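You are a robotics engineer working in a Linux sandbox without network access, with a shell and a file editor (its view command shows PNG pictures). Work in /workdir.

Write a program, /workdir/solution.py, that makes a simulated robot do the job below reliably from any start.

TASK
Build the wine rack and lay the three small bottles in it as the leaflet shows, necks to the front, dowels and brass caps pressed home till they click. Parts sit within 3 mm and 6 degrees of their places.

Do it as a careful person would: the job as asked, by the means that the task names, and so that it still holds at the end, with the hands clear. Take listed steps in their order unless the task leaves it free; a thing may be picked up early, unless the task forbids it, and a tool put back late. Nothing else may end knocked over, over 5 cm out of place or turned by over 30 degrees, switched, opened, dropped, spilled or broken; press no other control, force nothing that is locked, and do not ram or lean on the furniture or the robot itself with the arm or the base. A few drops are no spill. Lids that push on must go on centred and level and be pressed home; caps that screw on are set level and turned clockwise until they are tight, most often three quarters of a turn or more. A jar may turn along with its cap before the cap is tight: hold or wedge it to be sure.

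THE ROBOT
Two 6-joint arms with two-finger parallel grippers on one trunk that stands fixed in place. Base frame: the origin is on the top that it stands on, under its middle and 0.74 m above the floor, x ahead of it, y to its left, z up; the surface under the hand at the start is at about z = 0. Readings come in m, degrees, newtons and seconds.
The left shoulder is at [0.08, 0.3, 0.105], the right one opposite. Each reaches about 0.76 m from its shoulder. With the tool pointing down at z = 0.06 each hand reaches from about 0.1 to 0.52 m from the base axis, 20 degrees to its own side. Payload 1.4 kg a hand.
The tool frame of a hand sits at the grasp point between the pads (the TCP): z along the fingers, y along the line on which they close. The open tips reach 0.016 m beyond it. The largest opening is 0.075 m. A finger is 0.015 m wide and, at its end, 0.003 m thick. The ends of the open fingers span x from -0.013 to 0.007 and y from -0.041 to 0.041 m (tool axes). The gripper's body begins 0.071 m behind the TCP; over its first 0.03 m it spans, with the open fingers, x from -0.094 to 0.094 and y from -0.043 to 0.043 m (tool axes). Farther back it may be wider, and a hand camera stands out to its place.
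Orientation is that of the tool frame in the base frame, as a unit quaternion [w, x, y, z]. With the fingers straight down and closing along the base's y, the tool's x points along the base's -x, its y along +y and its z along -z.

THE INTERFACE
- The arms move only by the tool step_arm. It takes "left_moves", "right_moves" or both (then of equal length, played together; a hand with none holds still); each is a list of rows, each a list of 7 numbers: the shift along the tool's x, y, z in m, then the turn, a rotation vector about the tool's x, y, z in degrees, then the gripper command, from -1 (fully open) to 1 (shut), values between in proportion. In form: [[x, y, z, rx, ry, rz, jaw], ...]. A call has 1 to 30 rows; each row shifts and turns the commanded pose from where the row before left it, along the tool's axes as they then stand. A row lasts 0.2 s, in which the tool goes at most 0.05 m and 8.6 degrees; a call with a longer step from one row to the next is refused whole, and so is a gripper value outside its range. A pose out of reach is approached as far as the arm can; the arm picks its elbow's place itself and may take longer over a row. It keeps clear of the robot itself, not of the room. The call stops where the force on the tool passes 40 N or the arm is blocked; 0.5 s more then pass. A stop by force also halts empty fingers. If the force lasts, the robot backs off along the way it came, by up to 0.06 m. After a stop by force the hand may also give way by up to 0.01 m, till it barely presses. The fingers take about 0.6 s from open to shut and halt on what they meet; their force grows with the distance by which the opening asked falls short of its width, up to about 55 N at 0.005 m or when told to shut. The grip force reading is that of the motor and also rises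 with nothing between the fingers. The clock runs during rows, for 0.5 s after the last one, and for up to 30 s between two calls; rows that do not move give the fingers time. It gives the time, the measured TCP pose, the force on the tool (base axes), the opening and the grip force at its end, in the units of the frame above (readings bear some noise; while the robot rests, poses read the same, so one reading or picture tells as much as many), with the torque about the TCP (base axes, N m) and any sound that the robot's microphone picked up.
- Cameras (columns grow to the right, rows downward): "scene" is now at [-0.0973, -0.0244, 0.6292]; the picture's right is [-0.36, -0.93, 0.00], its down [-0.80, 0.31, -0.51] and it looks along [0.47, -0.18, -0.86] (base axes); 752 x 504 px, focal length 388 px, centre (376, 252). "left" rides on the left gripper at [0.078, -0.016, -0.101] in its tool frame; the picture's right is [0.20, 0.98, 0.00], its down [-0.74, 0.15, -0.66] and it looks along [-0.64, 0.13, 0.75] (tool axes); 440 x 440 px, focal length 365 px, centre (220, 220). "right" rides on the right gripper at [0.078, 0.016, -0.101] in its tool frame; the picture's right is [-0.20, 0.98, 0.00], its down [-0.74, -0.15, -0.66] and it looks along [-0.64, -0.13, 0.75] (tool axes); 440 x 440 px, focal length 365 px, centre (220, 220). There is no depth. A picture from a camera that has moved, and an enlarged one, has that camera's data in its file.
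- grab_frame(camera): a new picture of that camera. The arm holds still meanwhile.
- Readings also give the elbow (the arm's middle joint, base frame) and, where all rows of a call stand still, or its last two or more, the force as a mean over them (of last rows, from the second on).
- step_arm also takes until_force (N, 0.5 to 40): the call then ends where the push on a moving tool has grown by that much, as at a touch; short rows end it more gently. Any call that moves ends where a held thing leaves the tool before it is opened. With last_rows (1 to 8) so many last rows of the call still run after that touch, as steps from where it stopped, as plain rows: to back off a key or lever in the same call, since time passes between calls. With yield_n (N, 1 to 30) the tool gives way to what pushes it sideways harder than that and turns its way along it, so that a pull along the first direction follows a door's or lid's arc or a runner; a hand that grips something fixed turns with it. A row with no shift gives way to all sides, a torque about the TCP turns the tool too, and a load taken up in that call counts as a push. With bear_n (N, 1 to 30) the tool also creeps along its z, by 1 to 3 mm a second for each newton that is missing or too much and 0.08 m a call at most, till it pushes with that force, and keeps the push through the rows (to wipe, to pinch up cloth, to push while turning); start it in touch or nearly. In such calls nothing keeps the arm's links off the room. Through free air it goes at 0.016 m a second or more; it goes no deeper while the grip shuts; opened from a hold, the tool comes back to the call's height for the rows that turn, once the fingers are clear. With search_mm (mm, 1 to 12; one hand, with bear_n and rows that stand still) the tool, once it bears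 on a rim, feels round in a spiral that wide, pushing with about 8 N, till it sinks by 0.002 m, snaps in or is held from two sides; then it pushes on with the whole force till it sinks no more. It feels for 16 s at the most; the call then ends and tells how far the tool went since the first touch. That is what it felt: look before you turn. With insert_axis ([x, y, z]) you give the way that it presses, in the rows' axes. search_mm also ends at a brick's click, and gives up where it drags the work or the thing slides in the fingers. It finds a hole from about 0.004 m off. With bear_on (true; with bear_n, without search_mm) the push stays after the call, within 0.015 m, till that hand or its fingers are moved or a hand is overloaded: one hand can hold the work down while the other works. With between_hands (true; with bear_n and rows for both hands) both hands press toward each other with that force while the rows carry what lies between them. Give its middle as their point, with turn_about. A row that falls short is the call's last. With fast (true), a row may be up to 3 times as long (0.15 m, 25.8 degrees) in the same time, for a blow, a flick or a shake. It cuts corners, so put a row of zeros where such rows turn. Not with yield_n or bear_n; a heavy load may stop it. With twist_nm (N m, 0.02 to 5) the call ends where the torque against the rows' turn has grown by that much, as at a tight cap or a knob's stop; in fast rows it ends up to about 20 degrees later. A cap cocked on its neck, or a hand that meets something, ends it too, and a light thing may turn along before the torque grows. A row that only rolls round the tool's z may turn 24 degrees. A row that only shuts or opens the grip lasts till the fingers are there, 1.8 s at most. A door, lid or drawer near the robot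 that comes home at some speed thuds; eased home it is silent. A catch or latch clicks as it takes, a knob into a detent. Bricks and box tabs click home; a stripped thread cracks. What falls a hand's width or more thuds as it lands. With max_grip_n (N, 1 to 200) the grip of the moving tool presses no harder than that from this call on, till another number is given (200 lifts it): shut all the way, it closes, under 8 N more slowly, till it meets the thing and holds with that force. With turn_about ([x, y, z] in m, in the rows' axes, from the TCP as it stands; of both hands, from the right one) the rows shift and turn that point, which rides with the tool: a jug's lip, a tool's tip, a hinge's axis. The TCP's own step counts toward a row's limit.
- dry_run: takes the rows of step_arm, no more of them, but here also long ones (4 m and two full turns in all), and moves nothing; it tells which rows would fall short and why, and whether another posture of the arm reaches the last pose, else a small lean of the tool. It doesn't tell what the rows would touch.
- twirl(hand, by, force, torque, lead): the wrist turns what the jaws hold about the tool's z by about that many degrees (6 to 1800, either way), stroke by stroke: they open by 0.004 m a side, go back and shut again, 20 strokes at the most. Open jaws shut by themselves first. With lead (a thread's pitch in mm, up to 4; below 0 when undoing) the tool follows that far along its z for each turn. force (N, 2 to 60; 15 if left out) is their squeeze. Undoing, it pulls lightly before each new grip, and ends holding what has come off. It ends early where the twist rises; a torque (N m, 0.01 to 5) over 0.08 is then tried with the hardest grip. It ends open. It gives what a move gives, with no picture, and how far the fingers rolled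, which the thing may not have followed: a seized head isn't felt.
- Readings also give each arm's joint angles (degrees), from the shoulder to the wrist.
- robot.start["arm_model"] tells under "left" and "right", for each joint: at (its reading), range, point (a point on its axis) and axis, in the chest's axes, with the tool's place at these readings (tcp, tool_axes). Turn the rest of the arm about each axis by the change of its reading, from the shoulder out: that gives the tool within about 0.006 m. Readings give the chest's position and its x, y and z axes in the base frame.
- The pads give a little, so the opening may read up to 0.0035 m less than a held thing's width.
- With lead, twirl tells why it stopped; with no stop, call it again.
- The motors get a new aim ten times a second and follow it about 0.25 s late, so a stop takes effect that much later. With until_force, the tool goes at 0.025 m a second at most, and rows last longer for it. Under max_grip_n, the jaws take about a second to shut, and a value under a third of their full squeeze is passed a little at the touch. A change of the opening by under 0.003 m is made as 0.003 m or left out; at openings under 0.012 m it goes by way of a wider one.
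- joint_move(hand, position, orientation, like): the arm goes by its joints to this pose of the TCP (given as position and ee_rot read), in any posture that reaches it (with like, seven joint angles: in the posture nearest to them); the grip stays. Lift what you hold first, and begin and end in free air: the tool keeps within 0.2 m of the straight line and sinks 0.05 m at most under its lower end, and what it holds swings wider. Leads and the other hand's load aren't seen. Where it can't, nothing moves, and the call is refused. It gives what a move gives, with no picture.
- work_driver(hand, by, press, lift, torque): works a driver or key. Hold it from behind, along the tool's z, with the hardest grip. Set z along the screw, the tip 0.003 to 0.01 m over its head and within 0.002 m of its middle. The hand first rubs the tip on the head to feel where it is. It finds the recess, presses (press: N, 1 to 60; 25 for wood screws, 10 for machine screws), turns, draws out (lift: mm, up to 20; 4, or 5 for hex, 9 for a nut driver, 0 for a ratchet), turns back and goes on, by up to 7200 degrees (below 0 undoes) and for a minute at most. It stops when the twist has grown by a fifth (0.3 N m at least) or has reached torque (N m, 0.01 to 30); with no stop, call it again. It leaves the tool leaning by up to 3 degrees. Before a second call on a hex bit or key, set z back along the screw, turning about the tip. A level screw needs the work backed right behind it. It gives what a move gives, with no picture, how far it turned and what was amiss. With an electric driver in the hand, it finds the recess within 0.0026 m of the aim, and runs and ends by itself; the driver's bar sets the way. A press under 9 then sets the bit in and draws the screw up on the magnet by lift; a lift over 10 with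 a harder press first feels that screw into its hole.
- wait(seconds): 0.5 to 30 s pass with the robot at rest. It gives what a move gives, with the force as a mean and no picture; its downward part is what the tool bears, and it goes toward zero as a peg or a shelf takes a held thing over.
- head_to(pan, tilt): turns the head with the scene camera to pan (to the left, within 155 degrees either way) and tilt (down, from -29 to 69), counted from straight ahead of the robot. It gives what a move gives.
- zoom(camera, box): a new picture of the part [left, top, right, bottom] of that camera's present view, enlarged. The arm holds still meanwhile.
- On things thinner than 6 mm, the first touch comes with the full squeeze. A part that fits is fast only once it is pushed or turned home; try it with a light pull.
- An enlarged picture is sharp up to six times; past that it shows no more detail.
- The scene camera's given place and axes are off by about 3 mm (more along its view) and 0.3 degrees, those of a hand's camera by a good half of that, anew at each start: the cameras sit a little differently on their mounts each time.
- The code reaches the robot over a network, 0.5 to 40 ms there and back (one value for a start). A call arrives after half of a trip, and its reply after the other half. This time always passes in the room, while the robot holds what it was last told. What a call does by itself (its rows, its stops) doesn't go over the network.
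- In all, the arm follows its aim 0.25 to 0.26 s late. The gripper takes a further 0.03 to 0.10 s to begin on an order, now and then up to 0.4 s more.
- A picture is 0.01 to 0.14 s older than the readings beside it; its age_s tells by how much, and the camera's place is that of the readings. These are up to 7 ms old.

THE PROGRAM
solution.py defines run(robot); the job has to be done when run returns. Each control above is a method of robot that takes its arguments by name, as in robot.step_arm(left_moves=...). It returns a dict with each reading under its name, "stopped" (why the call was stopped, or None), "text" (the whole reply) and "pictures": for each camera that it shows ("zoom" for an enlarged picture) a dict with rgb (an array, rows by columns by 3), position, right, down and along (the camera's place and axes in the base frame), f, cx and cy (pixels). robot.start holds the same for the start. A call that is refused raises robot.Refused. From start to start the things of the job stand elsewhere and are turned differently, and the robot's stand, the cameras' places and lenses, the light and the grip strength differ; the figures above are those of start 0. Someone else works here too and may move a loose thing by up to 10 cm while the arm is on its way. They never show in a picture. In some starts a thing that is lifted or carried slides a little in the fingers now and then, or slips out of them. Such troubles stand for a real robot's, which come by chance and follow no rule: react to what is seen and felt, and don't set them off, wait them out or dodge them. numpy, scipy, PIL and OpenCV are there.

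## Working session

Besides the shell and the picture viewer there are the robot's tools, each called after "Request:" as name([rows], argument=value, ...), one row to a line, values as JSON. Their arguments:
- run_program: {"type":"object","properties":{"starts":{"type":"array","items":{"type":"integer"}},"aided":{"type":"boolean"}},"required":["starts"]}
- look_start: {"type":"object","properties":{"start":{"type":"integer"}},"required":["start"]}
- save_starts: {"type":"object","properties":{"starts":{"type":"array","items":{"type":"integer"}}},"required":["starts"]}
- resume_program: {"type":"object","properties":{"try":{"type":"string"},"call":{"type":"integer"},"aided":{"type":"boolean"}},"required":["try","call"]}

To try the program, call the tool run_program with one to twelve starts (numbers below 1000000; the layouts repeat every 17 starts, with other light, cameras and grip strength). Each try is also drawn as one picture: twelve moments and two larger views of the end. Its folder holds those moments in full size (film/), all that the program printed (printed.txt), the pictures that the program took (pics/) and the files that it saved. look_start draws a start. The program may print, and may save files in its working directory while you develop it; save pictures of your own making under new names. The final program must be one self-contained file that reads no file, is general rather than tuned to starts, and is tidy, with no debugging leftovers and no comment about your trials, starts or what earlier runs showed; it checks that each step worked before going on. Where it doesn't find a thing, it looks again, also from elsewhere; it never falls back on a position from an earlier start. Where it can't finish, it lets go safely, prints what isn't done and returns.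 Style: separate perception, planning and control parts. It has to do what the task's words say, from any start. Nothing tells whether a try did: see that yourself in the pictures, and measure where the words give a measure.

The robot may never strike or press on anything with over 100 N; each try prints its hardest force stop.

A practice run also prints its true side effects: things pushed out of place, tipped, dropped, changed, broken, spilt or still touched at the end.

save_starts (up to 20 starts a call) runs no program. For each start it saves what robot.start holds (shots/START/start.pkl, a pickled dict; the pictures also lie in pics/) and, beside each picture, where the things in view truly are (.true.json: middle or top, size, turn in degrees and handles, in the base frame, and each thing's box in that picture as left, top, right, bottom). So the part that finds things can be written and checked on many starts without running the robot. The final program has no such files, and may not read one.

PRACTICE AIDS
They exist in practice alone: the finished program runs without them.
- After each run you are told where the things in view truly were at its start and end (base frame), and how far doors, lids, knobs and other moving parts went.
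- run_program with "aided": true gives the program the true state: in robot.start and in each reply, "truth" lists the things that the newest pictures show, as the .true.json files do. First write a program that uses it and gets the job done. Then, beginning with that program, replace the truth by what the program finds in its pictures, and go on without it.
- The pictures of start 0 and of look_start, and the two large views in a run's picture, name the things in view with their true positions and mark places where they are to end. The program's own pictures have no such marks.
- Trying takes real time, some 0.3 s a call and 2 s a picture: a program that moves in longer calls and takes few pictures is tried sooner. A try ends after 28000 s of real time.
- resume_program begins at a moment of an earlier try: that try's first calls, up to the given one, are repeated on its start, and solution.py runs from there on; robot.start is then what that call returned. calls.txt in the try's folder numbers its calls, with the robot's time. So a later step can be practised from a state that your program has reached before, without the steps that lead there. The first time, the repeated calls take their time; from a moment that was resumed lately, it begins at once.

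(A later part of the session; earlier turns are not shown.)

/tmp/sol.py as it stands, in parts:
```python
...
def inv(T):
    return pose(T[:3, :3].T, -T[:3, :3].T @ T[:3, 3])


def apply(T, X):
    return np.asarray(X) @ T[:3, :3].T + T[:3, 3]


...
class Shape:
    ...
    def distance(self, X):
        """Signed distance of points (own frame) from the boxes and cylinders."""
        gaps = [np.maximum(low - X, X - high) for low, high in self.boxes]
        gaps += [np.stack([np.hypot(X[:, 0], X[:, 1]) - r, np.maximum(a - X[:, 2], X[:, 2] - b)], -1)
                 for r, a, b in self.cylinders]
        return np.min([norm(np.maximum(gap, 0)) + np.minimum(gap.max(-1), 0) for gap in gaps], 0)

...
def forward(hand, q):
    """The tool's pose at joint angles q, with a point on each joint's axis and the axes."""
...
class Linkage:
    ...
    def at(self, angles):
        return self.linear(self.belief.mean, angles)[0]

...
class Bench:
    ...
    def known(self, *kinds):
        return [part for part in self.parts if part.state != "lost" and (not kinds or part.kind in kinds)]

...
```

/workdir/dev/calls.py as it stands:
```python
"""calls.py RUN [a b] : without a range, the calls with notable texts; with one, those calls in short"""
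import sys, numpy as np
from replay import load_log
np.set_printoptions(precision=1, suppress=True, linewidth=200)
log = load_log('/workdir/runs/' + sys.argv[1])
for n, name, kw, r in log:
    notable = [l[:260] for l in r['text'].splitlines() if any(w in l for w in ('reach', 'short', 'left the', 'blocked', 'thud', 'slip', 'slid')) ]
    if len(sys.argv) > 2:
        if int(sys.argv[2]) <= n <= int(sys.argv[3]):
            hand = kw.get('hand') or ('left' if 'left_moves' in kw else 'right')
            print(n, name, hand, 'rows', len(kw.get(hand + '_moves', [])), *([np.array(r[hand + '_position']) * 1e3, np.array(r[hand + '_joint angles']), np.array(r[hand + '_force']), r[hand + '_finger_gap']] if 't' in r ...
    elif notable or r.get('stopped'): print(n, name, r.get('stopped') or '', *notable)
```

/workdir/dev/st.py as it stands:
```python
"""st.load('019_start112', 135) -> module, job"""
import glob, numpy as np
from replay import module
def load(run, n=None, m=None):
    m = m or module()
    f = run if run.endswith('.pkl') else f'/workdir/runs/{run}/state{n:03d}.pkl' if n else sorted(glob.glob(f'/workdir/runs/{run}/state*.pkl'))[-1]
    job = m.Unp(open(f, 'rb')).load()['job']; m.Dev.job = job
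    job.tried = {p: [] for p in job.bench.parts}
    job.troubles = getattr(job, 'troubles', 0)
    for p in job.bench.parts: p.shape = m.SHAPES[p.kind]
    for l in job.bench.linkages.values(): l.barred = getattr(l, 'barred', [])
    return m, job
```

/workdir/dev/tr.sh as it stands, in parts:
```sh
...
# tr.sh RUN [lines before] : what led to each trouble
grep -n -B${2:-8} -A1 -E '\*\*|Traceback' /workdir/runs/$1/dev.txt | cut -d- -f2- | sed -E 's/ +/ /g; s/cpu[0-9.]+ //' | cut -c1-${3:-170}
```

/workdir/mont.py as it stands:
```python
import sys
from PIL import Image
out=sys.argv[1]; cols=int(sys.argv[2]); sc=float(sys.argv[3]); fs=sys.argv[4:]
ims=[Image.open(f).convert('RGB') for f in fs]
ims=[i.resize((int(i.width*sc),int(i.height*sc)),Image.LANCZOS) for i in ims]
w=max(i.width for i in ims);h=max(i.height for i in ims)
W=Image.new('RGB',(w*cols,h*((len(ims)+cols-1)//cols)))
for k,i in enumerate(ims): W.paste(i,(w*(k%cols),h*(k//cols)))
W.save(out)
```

```bash
cd /workdir; grep -n -E 'clear|grip|slide|\*\*|haul|put_down|refute|!!|survey:|~~' runs/025_start158/dev.txt | sed -n '8,200p' | cut -d: -f2- | sed -E 's/ +/ /g; s/cpu[0-9.]+ //' | cut -c1-170; python mont.py pics/m1.png 3 1 runs/025_start182/v465.jpg runs/025_start182/v468.jpg runs/025_start182/v473.jpg
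```

```text
116 176s clear post2[127 199 41] 
116 176s grip post2[127 199 41] hold(left lean 0 x 0 z 45 slack 9 cost 1.0 head -14 roll 0)
125 192s put_down left 
134 203s slide dowel1[133 236 5] hold(left lean 0 x 0 z 20 slack 7 cost 3.7 head -111 roll -10) 
136 210s ** the arm fell short
151 241s survey: lost ['post'] post2 [ -69.6 -64.7 -168.9]
151 241s clear low_neck[291 126 26]
151 241s grip low_neck[291 126 26] hold(left lean 10 x 0 z 19 slack 9 cost 0.3 head -70 roll 0)
153 246s !! heard: thud
160 253s put_down left 
170 264s slide dowel1[133 236 5] hold(left lean -14 x -1 z 21 slack 5 cost 4.0 head -113 roll -10) 
177 280s haul: miss [ 0.7 19.1 8.1] -0.3deg F [-0.1 6.5 -1.2] gap 6.8 tool [134.6 124.2 18.7]
180 283s ~~ refit dowel1 loose 0.80 [17.9 0.1 -0. ] [-1.4 -0. -0. ]
180 283s clear post1[196 144 50] 
180 283s grip post1[196 144 50] hold(left lean 0 x 0 z 45 slack 9 cost 0.4 head -60 roll 0)
187 295s put_down left 
197 307s clear low_back[221 190 19] 
197 307s grip low_back[221 190 19] hold(left lean 10 x 0 z 19 slack 9 cost 0.6 head -87 roll 0)
205 318s put_down left 
214 331s ** there is no way to fit the dowel
228 352s survey: lost [] dowel1 [ 14.7 -89.5 -0.2]
237 367s ** there is no way to fit the dowel
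251 387s survey: lost [] dowel1 [ 14.1 -87.8 -0.5]
260 402s ** there is no way to fit the dowel
275 422s survey: lost [] dowel1 [ 14.3 -88.5 -1.1]
284 437s slide dowel1[147 146 5] hold(right lean 28 x -2 z 21 slack 4 cost 5.1 head 119 roll -20) 
293 449s haul: miss [-3.5 4.4 6.8] 0.2deg F [ 3.5 -1.2 4.3] gap 6.6 tool [ 99.1 138.5 17.7]
296 452s ~~ refit dowel1 loose 0.04 [0. 0. 0.] [0. 0. 0.]
296 452s refute dowel1[109 140 6]
296 452s ** the dowel is not where it was
310 472s survey: lost [] 
311 472s slide dowel1[135 234 6] hold(left lean 14 x 1 z 21 slack 5 cost 3.5 head -106 roll -10) 
318 489s haul: miss [-0.1 1.9 3.9] 0.3deg F [-1.6 5.9 -1.7] gap 5.9 tool [139.6 137.4 22.8]
321 491s slide dowel1[141 157 6] hold(right lean 29 x -2 z 21 slack 5 cost 1.8 head 91 roll 0) 
326 506s ~~ refit dowel1 loose 0.74 [6.5 5. 0.1] [ 1. -0. 0.]
332 515s haul: miss [-1. 5.4 9.9] -0.1deg F [1.6 7.9 1. ] gap 6.8 tool [117.5 139.7 17.2]
335 517s ~~ refit dowel1 loose 0.50 [17. 8. 0.] [-0.1 -0.1 -0. ]
335 517s grip dowel1[135 125 6] hold(right lean -90 x 10 z 24 slack 7 cost 1.5 head -179 roll 0)
338 527s ~~ refit dowel1 loose 0.06 [0. 0. 0.] [0. 0. 0.]
338 527s refute dowel1[135 125 6]
338 527s ** the dowel is not where it was
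353 549s survey: lost [] 
354 549s slide dowel1[132 234 6] hold(left lean 14 x 1 z 21 slack 7 cost 3.6 head -106 roll -10) 
362 566s haul: miss [-2.9 7. 3. ] 0.5deg F [-0.7 4.9 -1.4] gap 5.9 tool [139.3 131.8 23.7]
365 569s ~~ refit dowel1 loose 0.33 [0. 0. 0.] [0. 0. 0.]
365 569s refute dowel1[135 153 6]
365 569s ** the dowel is not where it was
379 589s survey: lost [] 
380 589s slide dowel1[134 231 6] hold(left lean 14 x 1 z 21 slack 7 cost 3.1 head -107 roll -10) 
387 605s haul: miss [-2. 5.6 2.8] 0.6deg F [-3.4 4. -1.8] gap 5.9 tool [138.9 130.2 23.9]
390 608s ~~ refit dowel1 loose 0.23 [0. 0. 0.] [0. 0. 0.]
390 608s refute dowel1[136 150 6]
390 608s ** the dowel is not where it was
404 628s survey: lost [] 
408 633s ** there is no way to fit the dowel
```

View /workdir/pics/m1.png

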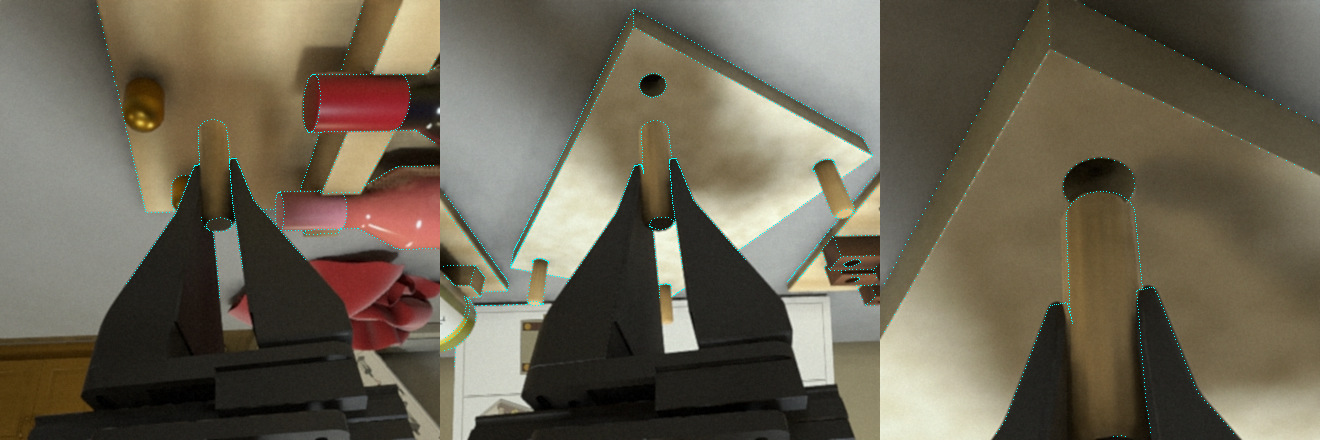

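```bash
cd /workdir; cat src/55_bench.py
```

```text
# ======================================================================================
# Perception: what is known of the bench
# ======================================================================================

SEEN, GONE = 0.38, 0.22
SEARCH_ORDER = [(BOARDS, 0.4), (["plinth"], 0.5), (["leaflet"], 0.45), (BOTTLES, 0.45), (RAILS, 0.6),
                (["cap"], 0.55), (["post"], 0.55), (["dowel"], 0.48)]


def bridge(along, heights):
    """The heights at -1 and 1 of the line that lies on these points like a stick with its middle at 0."""
    a, b = along < -0.05, along > 0.05
    slopes = (heights[b] - heights[a, None]) / (along[b] - along[a, None])
    middles = heights[b] - slopes * along[b]
    best = middles.argmax()
    return middles.flat[best] + slopes.flat[best] * np.array([-1, 1])


class Bench:
    """The kit's parts, the arms and the cameras, kept up to date from pictures."""

    def __init__(self):
        self.belief = Belief()
        self.linkages = {hand: Linkage(self.belief, hand) for hand in SIDE}
        self.cameras = {hand: Frame(self.belief, self.linkages[hand], np.eye(4), spread([1.2, 1.2, 2], 0.15)) for hand in SIDE}
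        self.cameras["scene"] = Frame(self.belief, None, np.eye(4), spread([3, 3, 5], 0.3))
        self.parts = [Part(self.belief, kind, SHAPES[kind]) for kind in KIT]
        self.plinth, self.steps = self.parts[KIT.index("plinth")], leaflet()
        self.plinth.local = turn(EZ, -135 * DEG)
        self.refuted, self.stale = [], True

    def known(self, *kinds):
        return [part for part in self.parts if part.state != "lost" and (not kinds or part.kind in kinds)]

    def lost(self, *kinds):
        return [part for part in self.parts if part.state == "lost" and (not kinds or part.kind in kinds)]

    def free_places(self):
        """The empty places of the first step that has any."""
        return next((free for step in self.steps if (free := [place for place in step if not place.part])), [])

    def fill(self, place, part):
        """Notes a part as being in its place, whereby those of the steps before are built in."""
        place.part, part.state = part, "fitted"
        for step in takewhile(lambda step: place not in step, self.steps):
            for earlier in step:
                earlier.part.state = "built in"

    def leave(self, place, T):
        """Notes that a hand has left a part in its place at about T, as far as holes and pegs allow."""
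        home, up = self.plinth.pose @ place.local, place.error(inv(self.plinth.pose) @ T)[1]
        if place.kind not in BOTTLES:
            T = pose(T[:3, :3], (*home[:2, 3], T[2, 3]))
        place.part.attach(self.plinth, above(T, -up * (place.part.clicked or up < 0)), spread(1, 1.5))

    def vacate(self, part):
        part.state, part.clicked = "loose", False
        for place in chain(*self.steps):
            if place.part is part:
                place.part = None

    def lose(self, part):
        self.vacate(part)
        part.attach(None, part.pose, np.zeros((6, 6)))
        part.state = "lost"

    def refute(self, part):
        """Notes that a close look did not find a part where it was thought to be."""
        self.stale = True
        if part.state == "loose" and part.kind not in ["plinth", *FIXTURES]:
            self.refuted.append((part.kind, part.middle))
            self.lose(part)

    def touch(self, part, point, support, height):
        """Takes in that a point of one part rests on another at this height in its frame."""
        (A, JA), (B, JB) = part.linear(self.belief.mean), support.linear(self.belief.mean)
        spot = apply(A, point)
        self.belief.observe(np.r_[EZ, np.cross(spot, EZ)] @ (JA - JB), height - apply(inv(B), spot)[2], 0.5 * MM)

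    def ground(self, X, without=None):
        """The height of what lies under these places."""
        height = np.zeros(len(X))
        for part in self.known(*SUPPORTS):
            near = norm(X[:, :2] - part.middle[:2]) < part.shape.reach
            if part is not without and part.state != "held" and near.any():
                height[near] = np.maximum(height[near], part.shape.top(part.pose, X[near]))
        return height

    def set_down(self, part, T, eye=None, shifts=3.0, yaw=3.0):
        """Lets a part come to rest near T: it sinks or rises on the rays from the eye, or else straight."""
        def raised(point, height):
            return point + height * (EZ if eye is None else (eye - point) / (eye[2] - point[2]))

        shape, bar = part.shape, part.kind in RAILS
        if bar:
            T = rolled(shape, T, -wrap(roll_of(T), np.pi / 2))
        for _ in range(2):
            ground = self.ground(apply(T, shape.core), part) * (part.kind not in ["plinth", *FIXTURES])
            sunk = ground - apply(T, shape.skin)[:, 2]
            if bar:
                ends = apply(T, [(-110 * MM, 0, 0), (110 * MM, 0, 0)])
                a, b = map(raised, ends, bridge(shape.skin[:, 0] / (110 * MM), sunk))
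                T = pose(rot(np.cross(T[:3, 0], unit(b - a)), 1.0) @ T[:3, :3], (a + b) / 2)
            else:
                T = pose(T[:3, :3], raised(T[:3, 3], np.percentile(sunk, 99)))
        upright = T[2, 2] > 0.995
        sure = np.ptp(ground) < 0.3 * MM and (upright or bar) or part.kind == "cap" and upright
        lying = isinstance(shape, Turned) and T[2, 2] < 0.85
        flat = lying and np.ptp(ground) < 0.3 * MM and abs(T[2, 2]) < 0.05
        tilt, rise = (0.05, 0.15) if sure else (1.5, 0.7) if flat or part.kind in BOTTLES else (8, 3) if lying else (2.5, 2.5)
        cov = spread([shifts, shifts, rise], [tilt * (3 if bar else 1), tilt, 2.5 * yaw if lying else yaw])
        part.attach(None, T, cov, level(*apply(T, shape.middle), bearing(T[:, 0])))

    def covers(self, camera, without=()):
        """What may hide things from a camera, as shapes, poses and margins."""
        pieces = [(part.shape, part.pose, 0.0) for part in self.known() if part not in without]
        for hand, linkage in self.linkages.items():
            if hand == camera:
                pieces += [(PALM, linkage.pose, 3 * MM)]
                pieces += [(finger.shape, finger.pose, 1.2 * MM) for finger in linkage.fingers if finger not in without]
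            else:
                pieces += [(shape, T, 8 * MM) for shape, T in linkage.body(linkage.angles)]
        return pieces

    def match(self, view, camera, parts, slide=(), without=()):
        return align(self.belief, view, self.cameras[camera], parts, self.covers(camera, [*parts, *without]), slide)

    def accept(self, match):
        self.belief.mean, self.belief.cov = match.mean, match.cov

    def around(self, view, camera, part):
        return view.crop(view.pixels(apply(inv(self.cameras[camera].pose) @ part.pose, part.shape.skin)), 45)

    def shown(self, view, camera, part):
        """The share of a part's outline that the picture would show."""
        back = inv(self.cameras[camera].pose)
        covers = [(shape, back @ T, grow) for shape, T, grow in self.covers(camera, [part])]
        M = back @ part.pose
        P = apply(M, part.shape.outline(inv(M)[:3, 3], part.shape.reach / 8)[0])
        return np.mean(view.inside(view.pixels(P)) & (P[:, 2] > 0.02) & uncovered(P, covers))

    def look(self, view, camera, slide=None):
        """Takes in a picture; tells for each part that it shows well enough how well its edges were met.

        The parts in slide (by default all that are not held) may lie far off, all by the same amount.
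        """
        slide = [part for part in self.parts if part.state != "held"] if slide is None else slide
        back, parts = inv(self.cameras[camera].pose), []
        for part in self.known():
            P = apply(back @ part.pose, part.shape.skin)
            if (view.inside(view.pixels(P)) & (P[:, 2] > 0.02)).sum() > 3:
                parts.append(part)
                part.doubt(spread([0.12, 0.12, 0.03], 0.03))
        if camera in SIDE:
            parts += self.linkages[camera].fingers
            self.belief.loosen(self.linkages[camera].rest, spread(0.12, 0.04))
        support, astray = {}, []
        for last in (False, False, True):
            if parts:
                match = self.match(view, camera, parts, slide, astray)
                support.update({part: match.support[part] for part in parts if match.seen[part] > 10})
                self.stale |= any(match.support[part] < GONE and match.seen[part] > 25 and part.state == "loose" for part in parts)
                poor = [part for part in parts if support.get(part, 1) < SEEN and part.kind != "finger"]
                if not poor or last:
                    self.accept(match)
                    break
                astray += poor
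                parts = [part for part in parts if part not in astray]
        return support

    def refit(self, view, camera, part):
        """Takes it that a part has moved or slid, by as little as will do, if the picture shows so; gives its support."""
        def skin(match):
            return apply(inv(self.cameras[camera].linear(match.mean)[0]) @ part.linear(match.mean)[0], part.shape.skin)

        if part.parent is None:
            axes, doubts = shift(*part.middle), [spread([s, s, 0.05], [0.02, 0.02, s]) for s in (2, 8)]
        elif part.parent is self.plinth:
            axes, doubts = shift(*part.middle), [spread(1.5, 3)]
        else:
            axes, doubts = part.parent.pose, [spread([s, 0.1, s], [0.2, 2 * s, 0.2]) for s in (1.3, 5, 12)]
        mean, cov, near = self.belief.mean.copy(), self.belief.cov.copy(), norm(apply(inv(axes) @ part.pose, part.shape.skin)) < 50 * MM
        stayed = self.match(view, camera, [part], [part])
        for doubt in doubts:
            part.doubt(doubt, axes)
            moved = self.match(view, camera, [part], [part])
            if moved.support[part] > max(0.6, stayed.support[part] - 0.05):
                break
        way = norm(np.cross(skin(moved) - skin(stayed), unit(skin(stayed))))[near].max(initial=0)
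        if moved.support[part] > max(0.5, stayed.support[part] + (0.12 if way < 1.3 * MM else -0.05)):
            self.accept(moved)
            return moved.support[part]
        self.belief.mean, self.belief.cov = mean, cov
        return stayed.support[part]

    def overlaps(self, part):
        skin = apply(part.pose, 0.7 * part.shape.skin + 0.3 * part.shape.middle)
        others = [other for other in self.known() if other is not part and (other.kind in BOARDS) == (part.kind in BOARDS)]
        return any(np.mean(other.shape.distance(apply(inv(other.pose), skin)) < -1.5 * MM) > 0.08 for other in others)

    def put(self, view, camera, part, T, board=None):
        """Supposes a lost part at T, free or in a board's seat; tells whether it could be seen there."""
        if board:
            part.attach(board, T, spread([1, 1, 3], 2) if board is self.plinth else spread([1, 1, 0.4], 1))
        else:
            self.set_down(part, T, self.cameras[camera].pose[:3, 3])
        return self.shown(view, camera, part) > 0.25 and not self.overlaps(part)

    def test(self, search, view, camera, part, T, board=None):
        """How well a lost part fits the picture near T, and the match."""
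        for _ in range(2):
            if not self.put(view, camera, part, T, board):
                return 0.0, None
            close = self.around(view, camera, part)
            match = self.match(close, camera, [part])
            T = part.linear(match.mean)[0]
            if board or match.support[part] < 0.35:
                break
        if part.shape.reach > 50 * MM or board:
            return match.support[part], match
        seen = self.cameras[camera].pose @ inv(self.cameras[camera].linear(match.mean)[0]) @ T
        return (search.merit(close, part.shape, seen, self.covers(camera, [part])) + match.support[part]) / 2, match

    def trials(self, search, view, camera, kind):
        """Poses that are worth testing for a lost part, each with the board whose seat it is."""
        part, (board_kind, seats) = self.lost(kind)[0], SLOTS.get(kind, ("", []))
        seats = [(board.pose @ T, board) for board in self.known(board_kind) for T in seats]
        seats += [(above(plinth.pose @ place.local, height), plinth) for plinth in self.known("plinth")
                  for place in self.free_places() if place.kind == kind for height in (0, 8 * MM)]
        found = [seat for seat in seats if search.tint(kind, seat[0]) > 0.5]
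        for group in stances(kind):
            free = ((T, None) for T in islice(search.propose(kind, group), 30) if self.put(view, camera, part, T))
            found += islice(free, len(self.lost(kind)) + 3)
        return found

    def search(self, view, camera, leniency=1.0):
        """Looks for the lost parts all over a picture, the large ones first."""
        def merit(kind, T, board):
            part = self.lost(kind)[0]
            fit, match = self.test(search, view, camera, part, T, board)
            return fit - 0.15 * sum(other == kind and norm(spot - part.middle) < 12 * MM for other, spot in self.refuted), match

        def explain():
            search.back = inv(self.cameras[camera].pose)
            for part in filterfalse(explained.__contains__, self.known()):
                explained.append(part)
                search.explain(part.shape, part.pose, self.covers(camera, [part]))
                if part.kind in ["leaflet", *BOTTLES]:
                    search.block(part.shape, part.pose)

        if not self.lost():
            return
        search, explained = Search(view, self.cameras[camera].pose, self.ground, leniency), []
        explain()
        for kinds, least in SEARCH_ORDER:
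            trials = [(kind, *trial) for kind in kinds if self.lost(kind) for trial in self.trials(search, view, camera, kind)]
            merits = [merit(kind, T, board)[0] + 0.1 * bool(board) + 0.05 * T[2, 2] for kind, T, board in trials]
            for index in np.argsort(merits)[::-1]:
                kind = trials[index][0]
                if merits[index] > 0.7 * least and self.lost(kind):
                    fit, match = merit(*trials[index])
                    if fit > least:
                        self.accept(match)
                        self.lost(kind)[0].state = "loose"
                        explain()

    def review(self, view, camera, insist):
        """Drops the parts that a picture does not show where they were, and searches it for all that are lost."""
        for _ in range(2):
            support, facing = self.look(view, camera), self.plinth.pose[:, 0]
            adrift = self.plinth.state == "lost" or support.get(self.plinth, 1) < SEEN
            for part in self.known():
                least = {"loose": SEEN, "fitted": GONE}.get(part.state, 0)
                if support.get(part, 1) < least and not (adrift and part.parent is self.plinth):
                    self.lose(part)
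            self.search(view, camera)
            if insist or any(part.shape.reach > 50 * MM for part in self.lost()):
                self.search(view, camera, 1.6)
            if facing @ self.plinth.pose[:, 0] < 0:
                self.plinth.reframe(self.plinth.pose @ turn(EZ, np.pi))
            if not adrift or all(part.parent is not self.plinth for part in self.parts):
                break
        self.stale = False
```

```bash
cd /workdir; awk '$1>=310 && $1<=322' runs/025_start158/dev.txt | sed -E 's/ +/ /g; s/cpu[0-9.]+ //' | cut -c1-190; ls runs/025_start158/v31* runs/025_start158/v32*; cd dev; python calls.py 025_start158 311 321; cd ..; python mont.py pics/m1.png 3 1 $(ls runs/025_start158/v31[1-9].jpg runs/025_start158/v32[01].jpg)
```

```text
310 472s survey: lost [] 
310 472s inspect dowel1[135 234 6]
311 472s look scene f2146 n3 parts_board 0.66|post3 0.82|dowel1 0.95
311 472s inspect: dowel1[135 234 6] err [ 2.3 1. -0.1]
311 472s slide dowel1[135 234 6] hold(left lean 14 x 1 z 21 slack 5 cost 3.5 head -106 roll -10) 
314 480s look left f364 n5 parts_board 0.77|plinth 0.97|dowel1 0.91 d[ 0.2 0.2 -0.6]
316 482s look left f364 n4 parts_board 0.76|dowel1 0.86
316 482s aim: off 0.2 F [-2. -2.6 3.1] gap 7.0 tool [139.2 214.2 36.2]
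318 489s haul: miss [-0.1 1.9 3.9] 0.3deg F [-1.6 5.9 -1.7] gap 5.9 tool [139.6 137.4 22.8]
321 491s look left f364 n6 dowel1 0.44 d[ 4.8 0.4 -0.1]
321 491s == advance 3 cpu 81 dowel1 [ 10.7 -75.9 -0.2]
321 491s slide dowel1[141 157 6] hold(right lean 29 x -2 z 21 slack 5 cost 1.8 head 91 roll 0) 
runs/025_start158/v311.jpg
runs/025_start158/v314.jpg
runs/025_start158/v316.jpg
runs/025_start158/v321.jpg
runs/025_start158/v326.jpg
runs/025_start158/v328.jpg
311 zoom right rows 0 
312 joint_move left rows 0 [280.6 405.4 229.3] [-25.7 -19.3   0.   98.5  70.7  89.6  -0.5] [ 0.4 -1.8  0.5] 0.0425 
313 step_arm left rows 25 [134.8 211.1  75. ] [ 40.8 -30.7   0.  137.5  74.   70.3 -65. ] [ 2.6 -0.2  3.9] 0.007 
314 grab_frame right rows 0 
315 step_arm left rows 7 [134.1 211.1  38. ] [ 40.1 -30.    0.  145.6  64.9  69.7 -65.2] [-2.  -2.6  3.1] 0.007 
316 grab_frame right rows 0 
317 step_arm left rows 3 [133.4 211.6  29.7] [ 40.  -30.    0.  147.6  62.8  69.6 -65.5] [-3.  -1.4  4.6] 0.007 
318 step_arm left rows 23 [131.4 128.9  25.4] [ 58.2 -16.1   0.  140.9  47.9  69.2 -46.6] [-1.6  5.9 -1.7] 0.0059 
319 step_arm left rows 2 [130.8 129.2  25.7] [ 58.3 -16.2   0.  140.9  47.9  69.  -46.4] [ 1.8 -0.7  2.2] 0.0059 
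320 step_arm left rows 6 [134.6 129.4  69.9] [ 57.3 -19.    0.  132.4  59.2  69.  -47.1] [-1.9 -1.4 -4.1] 0.0059 
321 grab_frame right rows 0 
```

View /workdir/pics/m1.png

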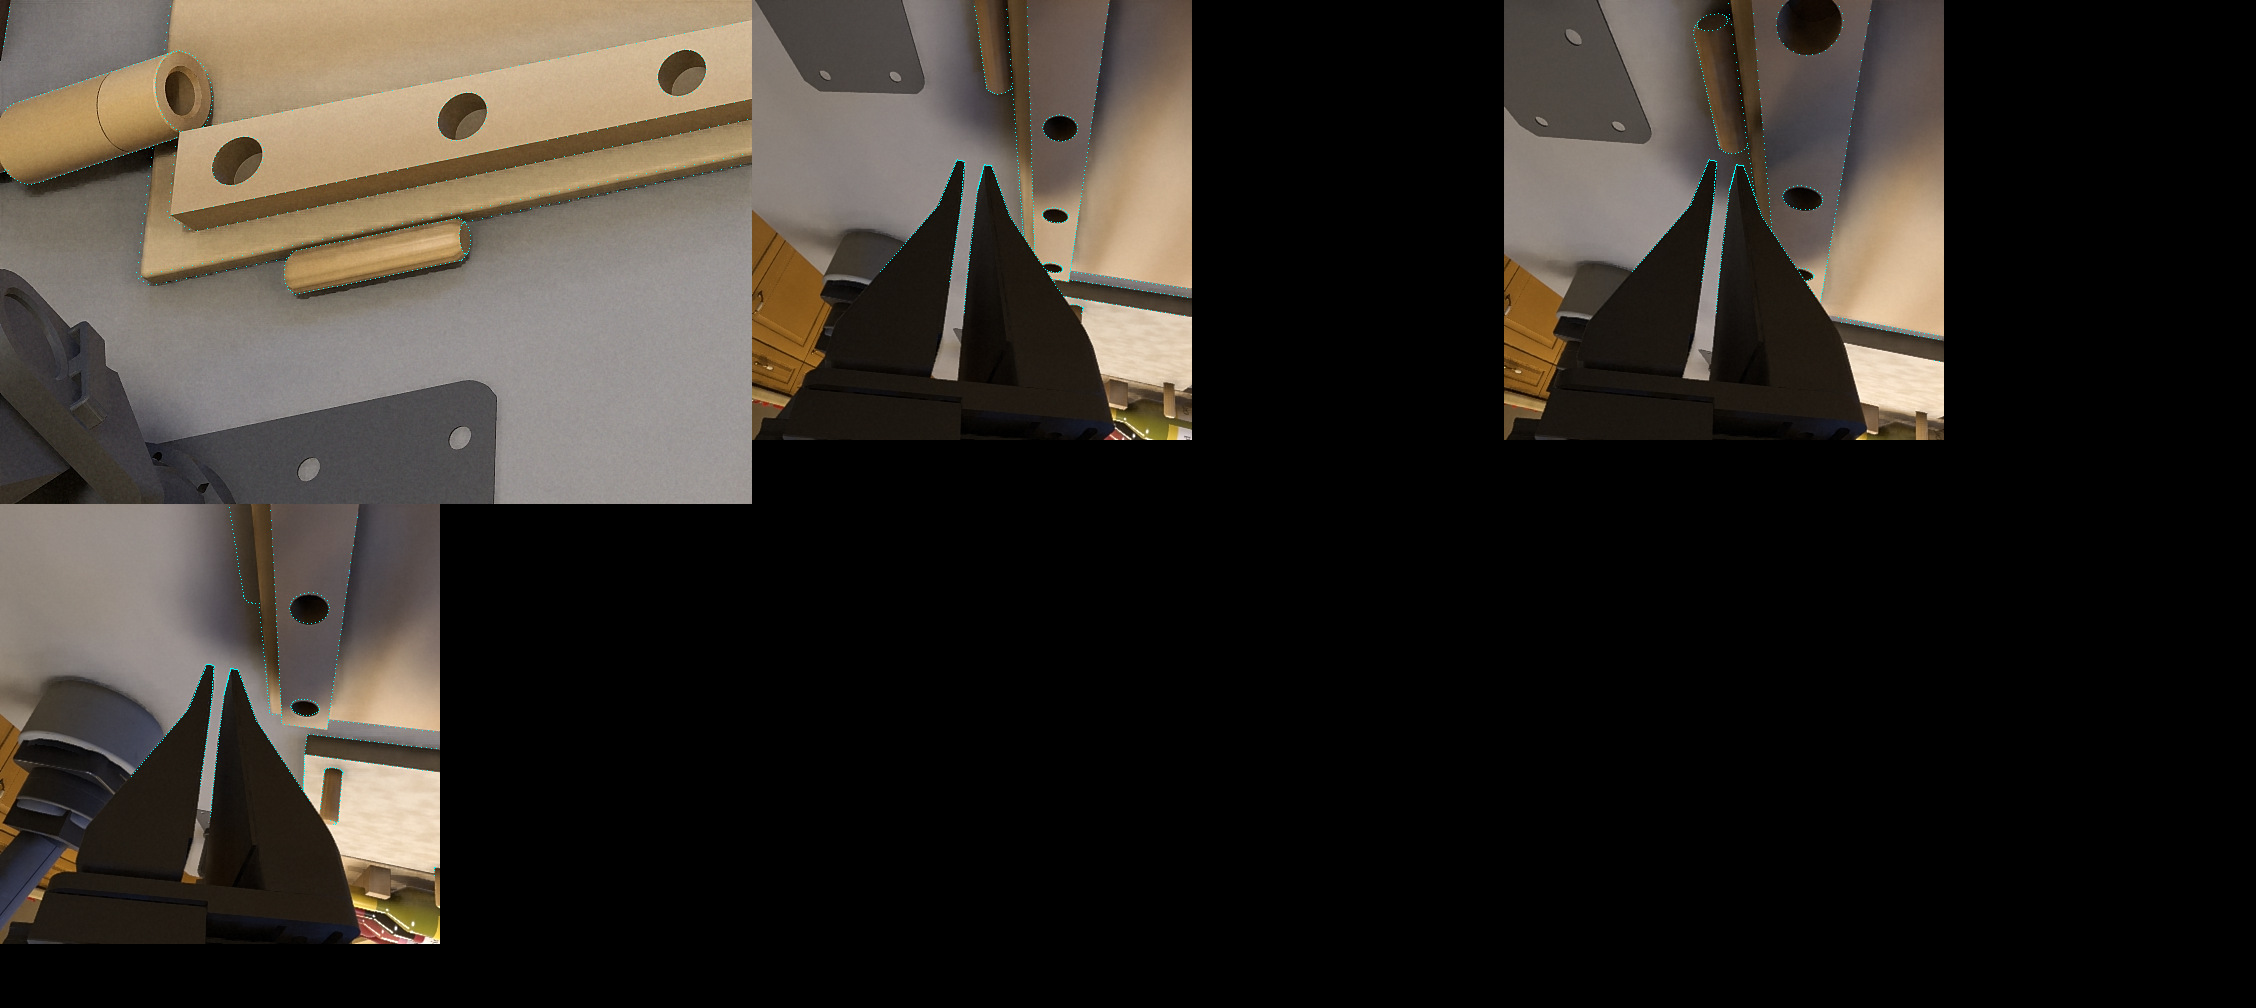

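```bash
cd /workdir; cp -r src src_bak8; sed -n 90,181p src/20_models.py; sed -n '/^class Part/,/^def /p' src/40_belief.py | head -120
```

```text
            [Place("merlot", 0, 95, 120)]]


# The boards' seats for parts
SLOTS = {"dowel": ("parts board", [shift(-123 * MM, y * MM, 11 * MM) for y in (-93, -31, 31, 93)]),
         **{kind: ("bottle board", [shift(135 * MM, y * MM, 43 * MM) @ turn(EY, -np.pi / 2) for y in (-80, 0, 80)]) for kind in BOTTLES}}

# Colours against the table's (log brightness, red over green, green over blue), their spreads, and where they show (mm)
WOOD = (-0.15, 0.16, 0.33), (0.6, 0.11, 0.18)
CAPSULE = [(0, 0, z) for z in (162, 171, 180)]
LOOKS = {
    "leaflet": ((0.3, 0.01, 0.06), (0.3, 0.08, 0.13), [(0, y, z) for y in (-185, -40, 40, 185) for z in (20, 50)]),
    "parts board": (*WOOD, [(x, y, 9) for x in (-140, -95, -50) for y in (-115, -60, 0, 60, 115)]),
    "bottle board": (*WOOD, [(x, y, 9) for x in (-140, -95, -50) for y in (-115, -60, 0, 60, 115)]),
    "plinth": ((0.33, 0.01, 0.06), (0.22, 0.08, 0.13), [(x, y, 16) for x in (-105, 0, 105) for y in (-45, 0, 45)]),
    **{kind: ((-0.9, 0.3, 0.2), (0.65, 0.15, 0.22), [(x, 0, 9) for x in (-102, -65, 0, 65, 102)]) for kind in RAILS},
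    "rose": ((0, 0.37, -0.13), (0.5, 0.15, 0.15), CAPSULE),
    "chardonnay": ((-0.14, 0.12, 1.0), (0.5, 0.12, 0.35), CAPSULE),
    "merlot": ((-0.85, 1.05, -0.13), (0.7, 0.35, 0.25), CAPSULE),
    "cap": ((-0.7, 0.25, 1.0), (0.9, 0.22, 0.45), [(0, 0, z) for z in (2, 7, 12)]),
    "post": (*WOOD, [(0, 0, z) for z in (8, 25, 45, 75)]),
    "dowel": (*WOOD, [(0, 0, z) for z in (8, 24, 40)]),
}
BOTTLE_WEIGHT = 3.0
DRAG, DRAG_RADIUS = 8.0, 0.125
WORK_AREA = np.array([(-0.04, -0.66), (0.56, 0.46)])

SIDE = {"left": 1.0, "right": -1.0}
JOINT_LOW = np.array([-148, -88, 2, -88, 2, -118]) * DEG
JOINT_HIGH = np.array([173, 118, 175, 88, 178, 118]) * DEG
FINGER_SECTIONS = [(15.7, -5.85, 6.05, 0.1, 2.8), (-11.4, -29.4, 6.3, 0.8, 7.45), (-40, -51.4, 6.4, 2.7, 19.2),
                   (-48, -68, 6.5, 3, 25), (-56, -97, 6.5, 3, 26)]
FINGERS = {1: Loft(FINGER_SECTIONS, 2), -1: Loft([(z, a, b, -d, -c) for z, a, b, c, d in FINGER_SECTIONS], 2)}
PALM = Shape(np.array([[(-97, -42, -85), (7, 42, -54)], [(-72, -28, -140), (-16, 28, -85)]]) * MM)
HAND_CAMERA = Shape(np.array([[(68, -27, -124), (98, 27, -92)], [(-16, -20, -124), (80, 20, -110)]]) * MM)
ARM_PLATES = Shape(np.array([[(24, y - 100, 0), (96, y + 100, 20)] for y in (300, -300)]) * MM)
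FULL_GAP = 75 * MM

# Joint angles in which an arm waits, and the right one's way from there out of the scene camera's sight
PARKED = {"left": np.array([-25, -20, 100, 70, 90, 0]) * DEG, "right": np.array([-30, -10, 90, 65, 90, 0]) * DEG}
ASIDE = list(np.array([[-95, 0, 80, 60, 90, 0], [-95, 50, 30, 70, 90, 0]]) * DEG)


def forward(hand, q):
    """The tool's pose at joint angles q, with a point on each joint's axis and the axes."""
    s = SIDE[hand]
    points = np.array([(60, 300, 64), (80, 300, 105), (80, 300, 369), (325, 300, 429), (325, 300, 355), (325, 300, 319.7)])
    points = points * [MM, s * MM, MM]
    axes = np.array([-s * EZ, EY, EY, EY, s * EX, s * EZ])
    T = np.eye(4)
    for j, angle in enumerate(q - np.array([0, 0, 90, 90, 90, 0]) * DEG):
        R = rot(axes[j], angle)
        T = T @ pose(R, points[j] - R @ points[j])
        points[j], axes[j] = apply(T, points[j]), T[:3, :3] @ axes[j]
    return T @ pose(np.diag([-1.0, 1, -1]), (0.281, 0.3 * s, 0.1887)), points, axes


def inverse(hand, T):
    """The joint angles that put the tool at T, or None beyond the arm's length."""
    s = SIDE[hand]
    wrist = T[:3, 3] - 0.1663 * T[:3, 2] - 0.044 * T[:3, 0] - (0.06, 0.3 * s, 0.105)
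    azimuth = bearing(wrist)
    R = rot(EZ, -azimuth) @ T[:3, :3]
    roll, pitch = np.arcsin(np.clip(R[1, 2], -1, 1)), np.arctan2(-R[0, 2], -R[2, 2])
    spin = bearing(-(rot(EY, pitch) @ rot(EX, roll)).T @ R[:, 0])
    r, h = np.hypot(wrist[0], wrist[1]) - 0.02 + 0.074 * np.sin(pitch), wrist[2] + 0.074 * np.cos(pitch)
    upper, fore = 0.264, np.hypot(0.245, 0.06)
    c = (r * r + h * h - upper ** 2 - fore ** 2) / (2 * upper * fore)
    if abs(c) > 1:
        return None
    bend = np.arccos(c)
    shoulder = np.arctan2(r, h) - np.arctan2(fore * np.sin(bend), upper + fore * np.cos(bend))
    elbow = bend + np.arctan2(0.06, 0.245)
    return np.array([-s * azimuth, shoulder, elbow, pitch + np.pi - shoulder - elbow, np.pi / 2 + s * roll, s * spin])


def joint_room(q):
    return -np.inf if q is None else min((q - JOINT_LOW).min(), (JOINT_HIGH - q).min())


def weight_torques(hand, q):
    T, points, axes = forward(hand, q)
    centres = np.array([points[0], points[1:3].mean(0), points[2:4].mean(0), points[4], points[5], apply(T, (-0.035, 0, -0.095))])
    weights = 9.81 * np.array([0, 1.2, 1.0, 0.45, 0.35, 0.6])
    return np.array([np.cross(weights[j:] @ (centres[j:] - points[j]), -EZ) @ axes[j] for j in range(6)])


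def tool_turn(heading, lean):
    """The fingers point down and lean forward along the heading; the jaws close level."""
    return pose(rot(EZ, heading) @ rot(EY, -lean) @ np.diag([-1.0, 1, -1]))


class Part(Frame):
    """A frame with a shape; its state is lost, loose, held, fitted or built in."""

    def __init__(self, belief, kind, shape, parent=None, cov=np.zeros((6, 6))):
        super().__init__(belief, parent, np.eye(4), cov)
        self.kind, self.shape, self.state, self.clicked = kind, shape, "lost", False

    @property
    def middle(self):
        return apply(self.pose, self.shape.middle)

    @property
    def upright(self):
        return self.pose[2, 2] > 0.85

    @property
    def toppled(self):
        return self.kind not in BOTTLES and self.pose[2, 2] < 0.995


class Linkage:
    """Where an arm's tool truly is at given angles: joint offsets, sag, a shifted base and a rest that varies with posture."""
    REST = spread(0.5, 0.15)

    def __init__(self, belief, hand):
        self.belief, self.hand, self.angles, self.barred = belief, hand, None, []
        self.offsets = belief.add(np.eye(6) * (1.5 * DEG) ** 2)
        self.sag = belief.add(np.diag(np.array([0, 0.04, 0.06, 0.25, 0.4, 0]) * DEG) ** 2, np.array([0, 0.04, 0.07, 0.45, 1.0, 0]) * DEG)
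        self.base, self.rest = belief.add(spread(5, 0.7)), belief.add(self.REST)
        self.fingers = [Part(belief, "finger", FINGERS[side], self, cov=None) for side in (1, -1)]

    def linear(self, x, angles=None):
        angles = self.angles if angles is None else angles
        torques, B = weight_torques(self.hand, angles), twist(x[self.base])
        T, points, axes = forward(self.hand, angles + x[self.offsets] + x[self.sag] * torques)
        T = B @ T @ twist(x[self.rest])
        J = np.zeros((6, len(x)))
        J[:, self.offsets] = adjoint(B) @ np.c_[np.cross(points, axes), axes].T
        J[:, self.sag] = J[:, self.offsets] * torques
        J[:, self.base], J[:, self.rest] = adjoint(B), adjoint(T)
        return T, J

    @property
    def pose(self):
        return self.at(self.angles)

    def at(self, angles):
        return self.linear(self.belief.mean, angles)[0]

    def solve(self, T, rounds=2):
        """The angles at which the tool truly is at T, or None."""
        x = self.belief.mean
        bent = inverse(self.hand, inv(twist(x[self.base])) @ T @ inv(twist(x[self.rest])))
        if bent is None:
            return None
        angles = bent - x[self.offsets]
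        for _ in range(rounds):
            angles = bent - x[self.offsets] - x[self.sag] * weight_torques(self.hand, angles)
        return angles

    def update(self, angles, gap):
        if self.angles is not None:
            keep = np.exp(-norm(angles - self.angles) / (40 * DEG))
            self.belief.loosen(self.rest, (1 - keep ** 2) * self.REST, keep)
        self.angles = angles
        for finger, side in zip(self.fingers, (1, -1)):
            finger.local = shift(y=side * gap / 2)

    def body(self, angles):
        """The arm as shapes with their poses."""
        T, points = self.at(angles), forward(self.hand, angles)[1]
        pieces = [(finger.shape, T @ finger.local) for finger in self.fingers] + [(PALM, T), (HAND_CAMERA, T)]
        joints = [points[0] * (1, 1, 0), *points[1:4], points[5]]
        for a, b in zip(joints, joints[1:]):
            axis = unit(b - a)
            along = pose(rot(unit(np.cross(EZ, axis)), np.arccos(axis[2])), a)
            pieces.append((Shape(cylinders=[(0.036, -0.035, norm(b - a) + 0.035)]), along))
        return pieces


class Match:
    """The outcome of laying parts on a picture: a new mean and covariance, and how well each part's edges were met."""

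    def __init__(self, mean, cov, support, seen):
        self.mean, self.cov, self.support, self.seen = mean, cov, support, seen


STRETCH = 0.7 * MM * 24 * MM


def align(belief, view, camera, parts, covers, slide=()):
```

```bash
cd /workdir/dev; cat > g2.py <<'E'
import st, numpy as np
np.set_printoptions(precision=0, suppress=True, linewidth=200)
m, job = st.load('025_start182', 337)
b = job.bench
q = np.array([-6, 2.1, 144.1, 61.5, 42.7, 57.2]) * m.DEG
T, P, A = m.forward('right', q); Tt = b.linkages['right'].at(q); P = m.apply(Tt @ m.inv(T), P)
print(P * 1e3, A * 100, Tt[:3, 3] * 1e3)
for p in b.known():
    d = p.shape.distance(m.apply(m.inv(p.pose), P[2:])) * 1e3
    if d.min() < 110: print(p.kind, p.middle * 1e3, d)
E
python g2.py; ls ../runs/025_start182/film | head -20
```

```text
[[  58.  -300.3   63. ]
 [  77.1 -303.   104.3]
 [  81.9 -305.2  368.3]
 [ 269.6 -328.2  201.3]
 [ 236.7 -323.6  135.2]
 [ 229.3 -296.4  114. ]] [[  0.    0.  100. ]
 [ 10.5  99.5   0. ]
 [ 10.5  99.5   0. ]
 [ 10.5  99.5   0. ]
 [-88.1   9.3  46.5]
 [-23.7  76.4 -60. ]] [ 196.2 -169.5   70.3]
bottle board [ 266.5 -424.8   19.5] [360.5 162.6  95.9  76.1]
chardonnay [ 302.9 -343.    43.3] [339.9 133.6  82.2  73.7]
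cap [ 217.8 -344.7   19.1] [365.3 177.5 107.9  96. ]
00_0s.png
01_60s.png
02_86s.png
03_120s.png
04_169s.png
05_239s.png
06_293s.png
07_396s.png
08_506s.png
09_629s.png
10_679s.png
11_752s.png
```

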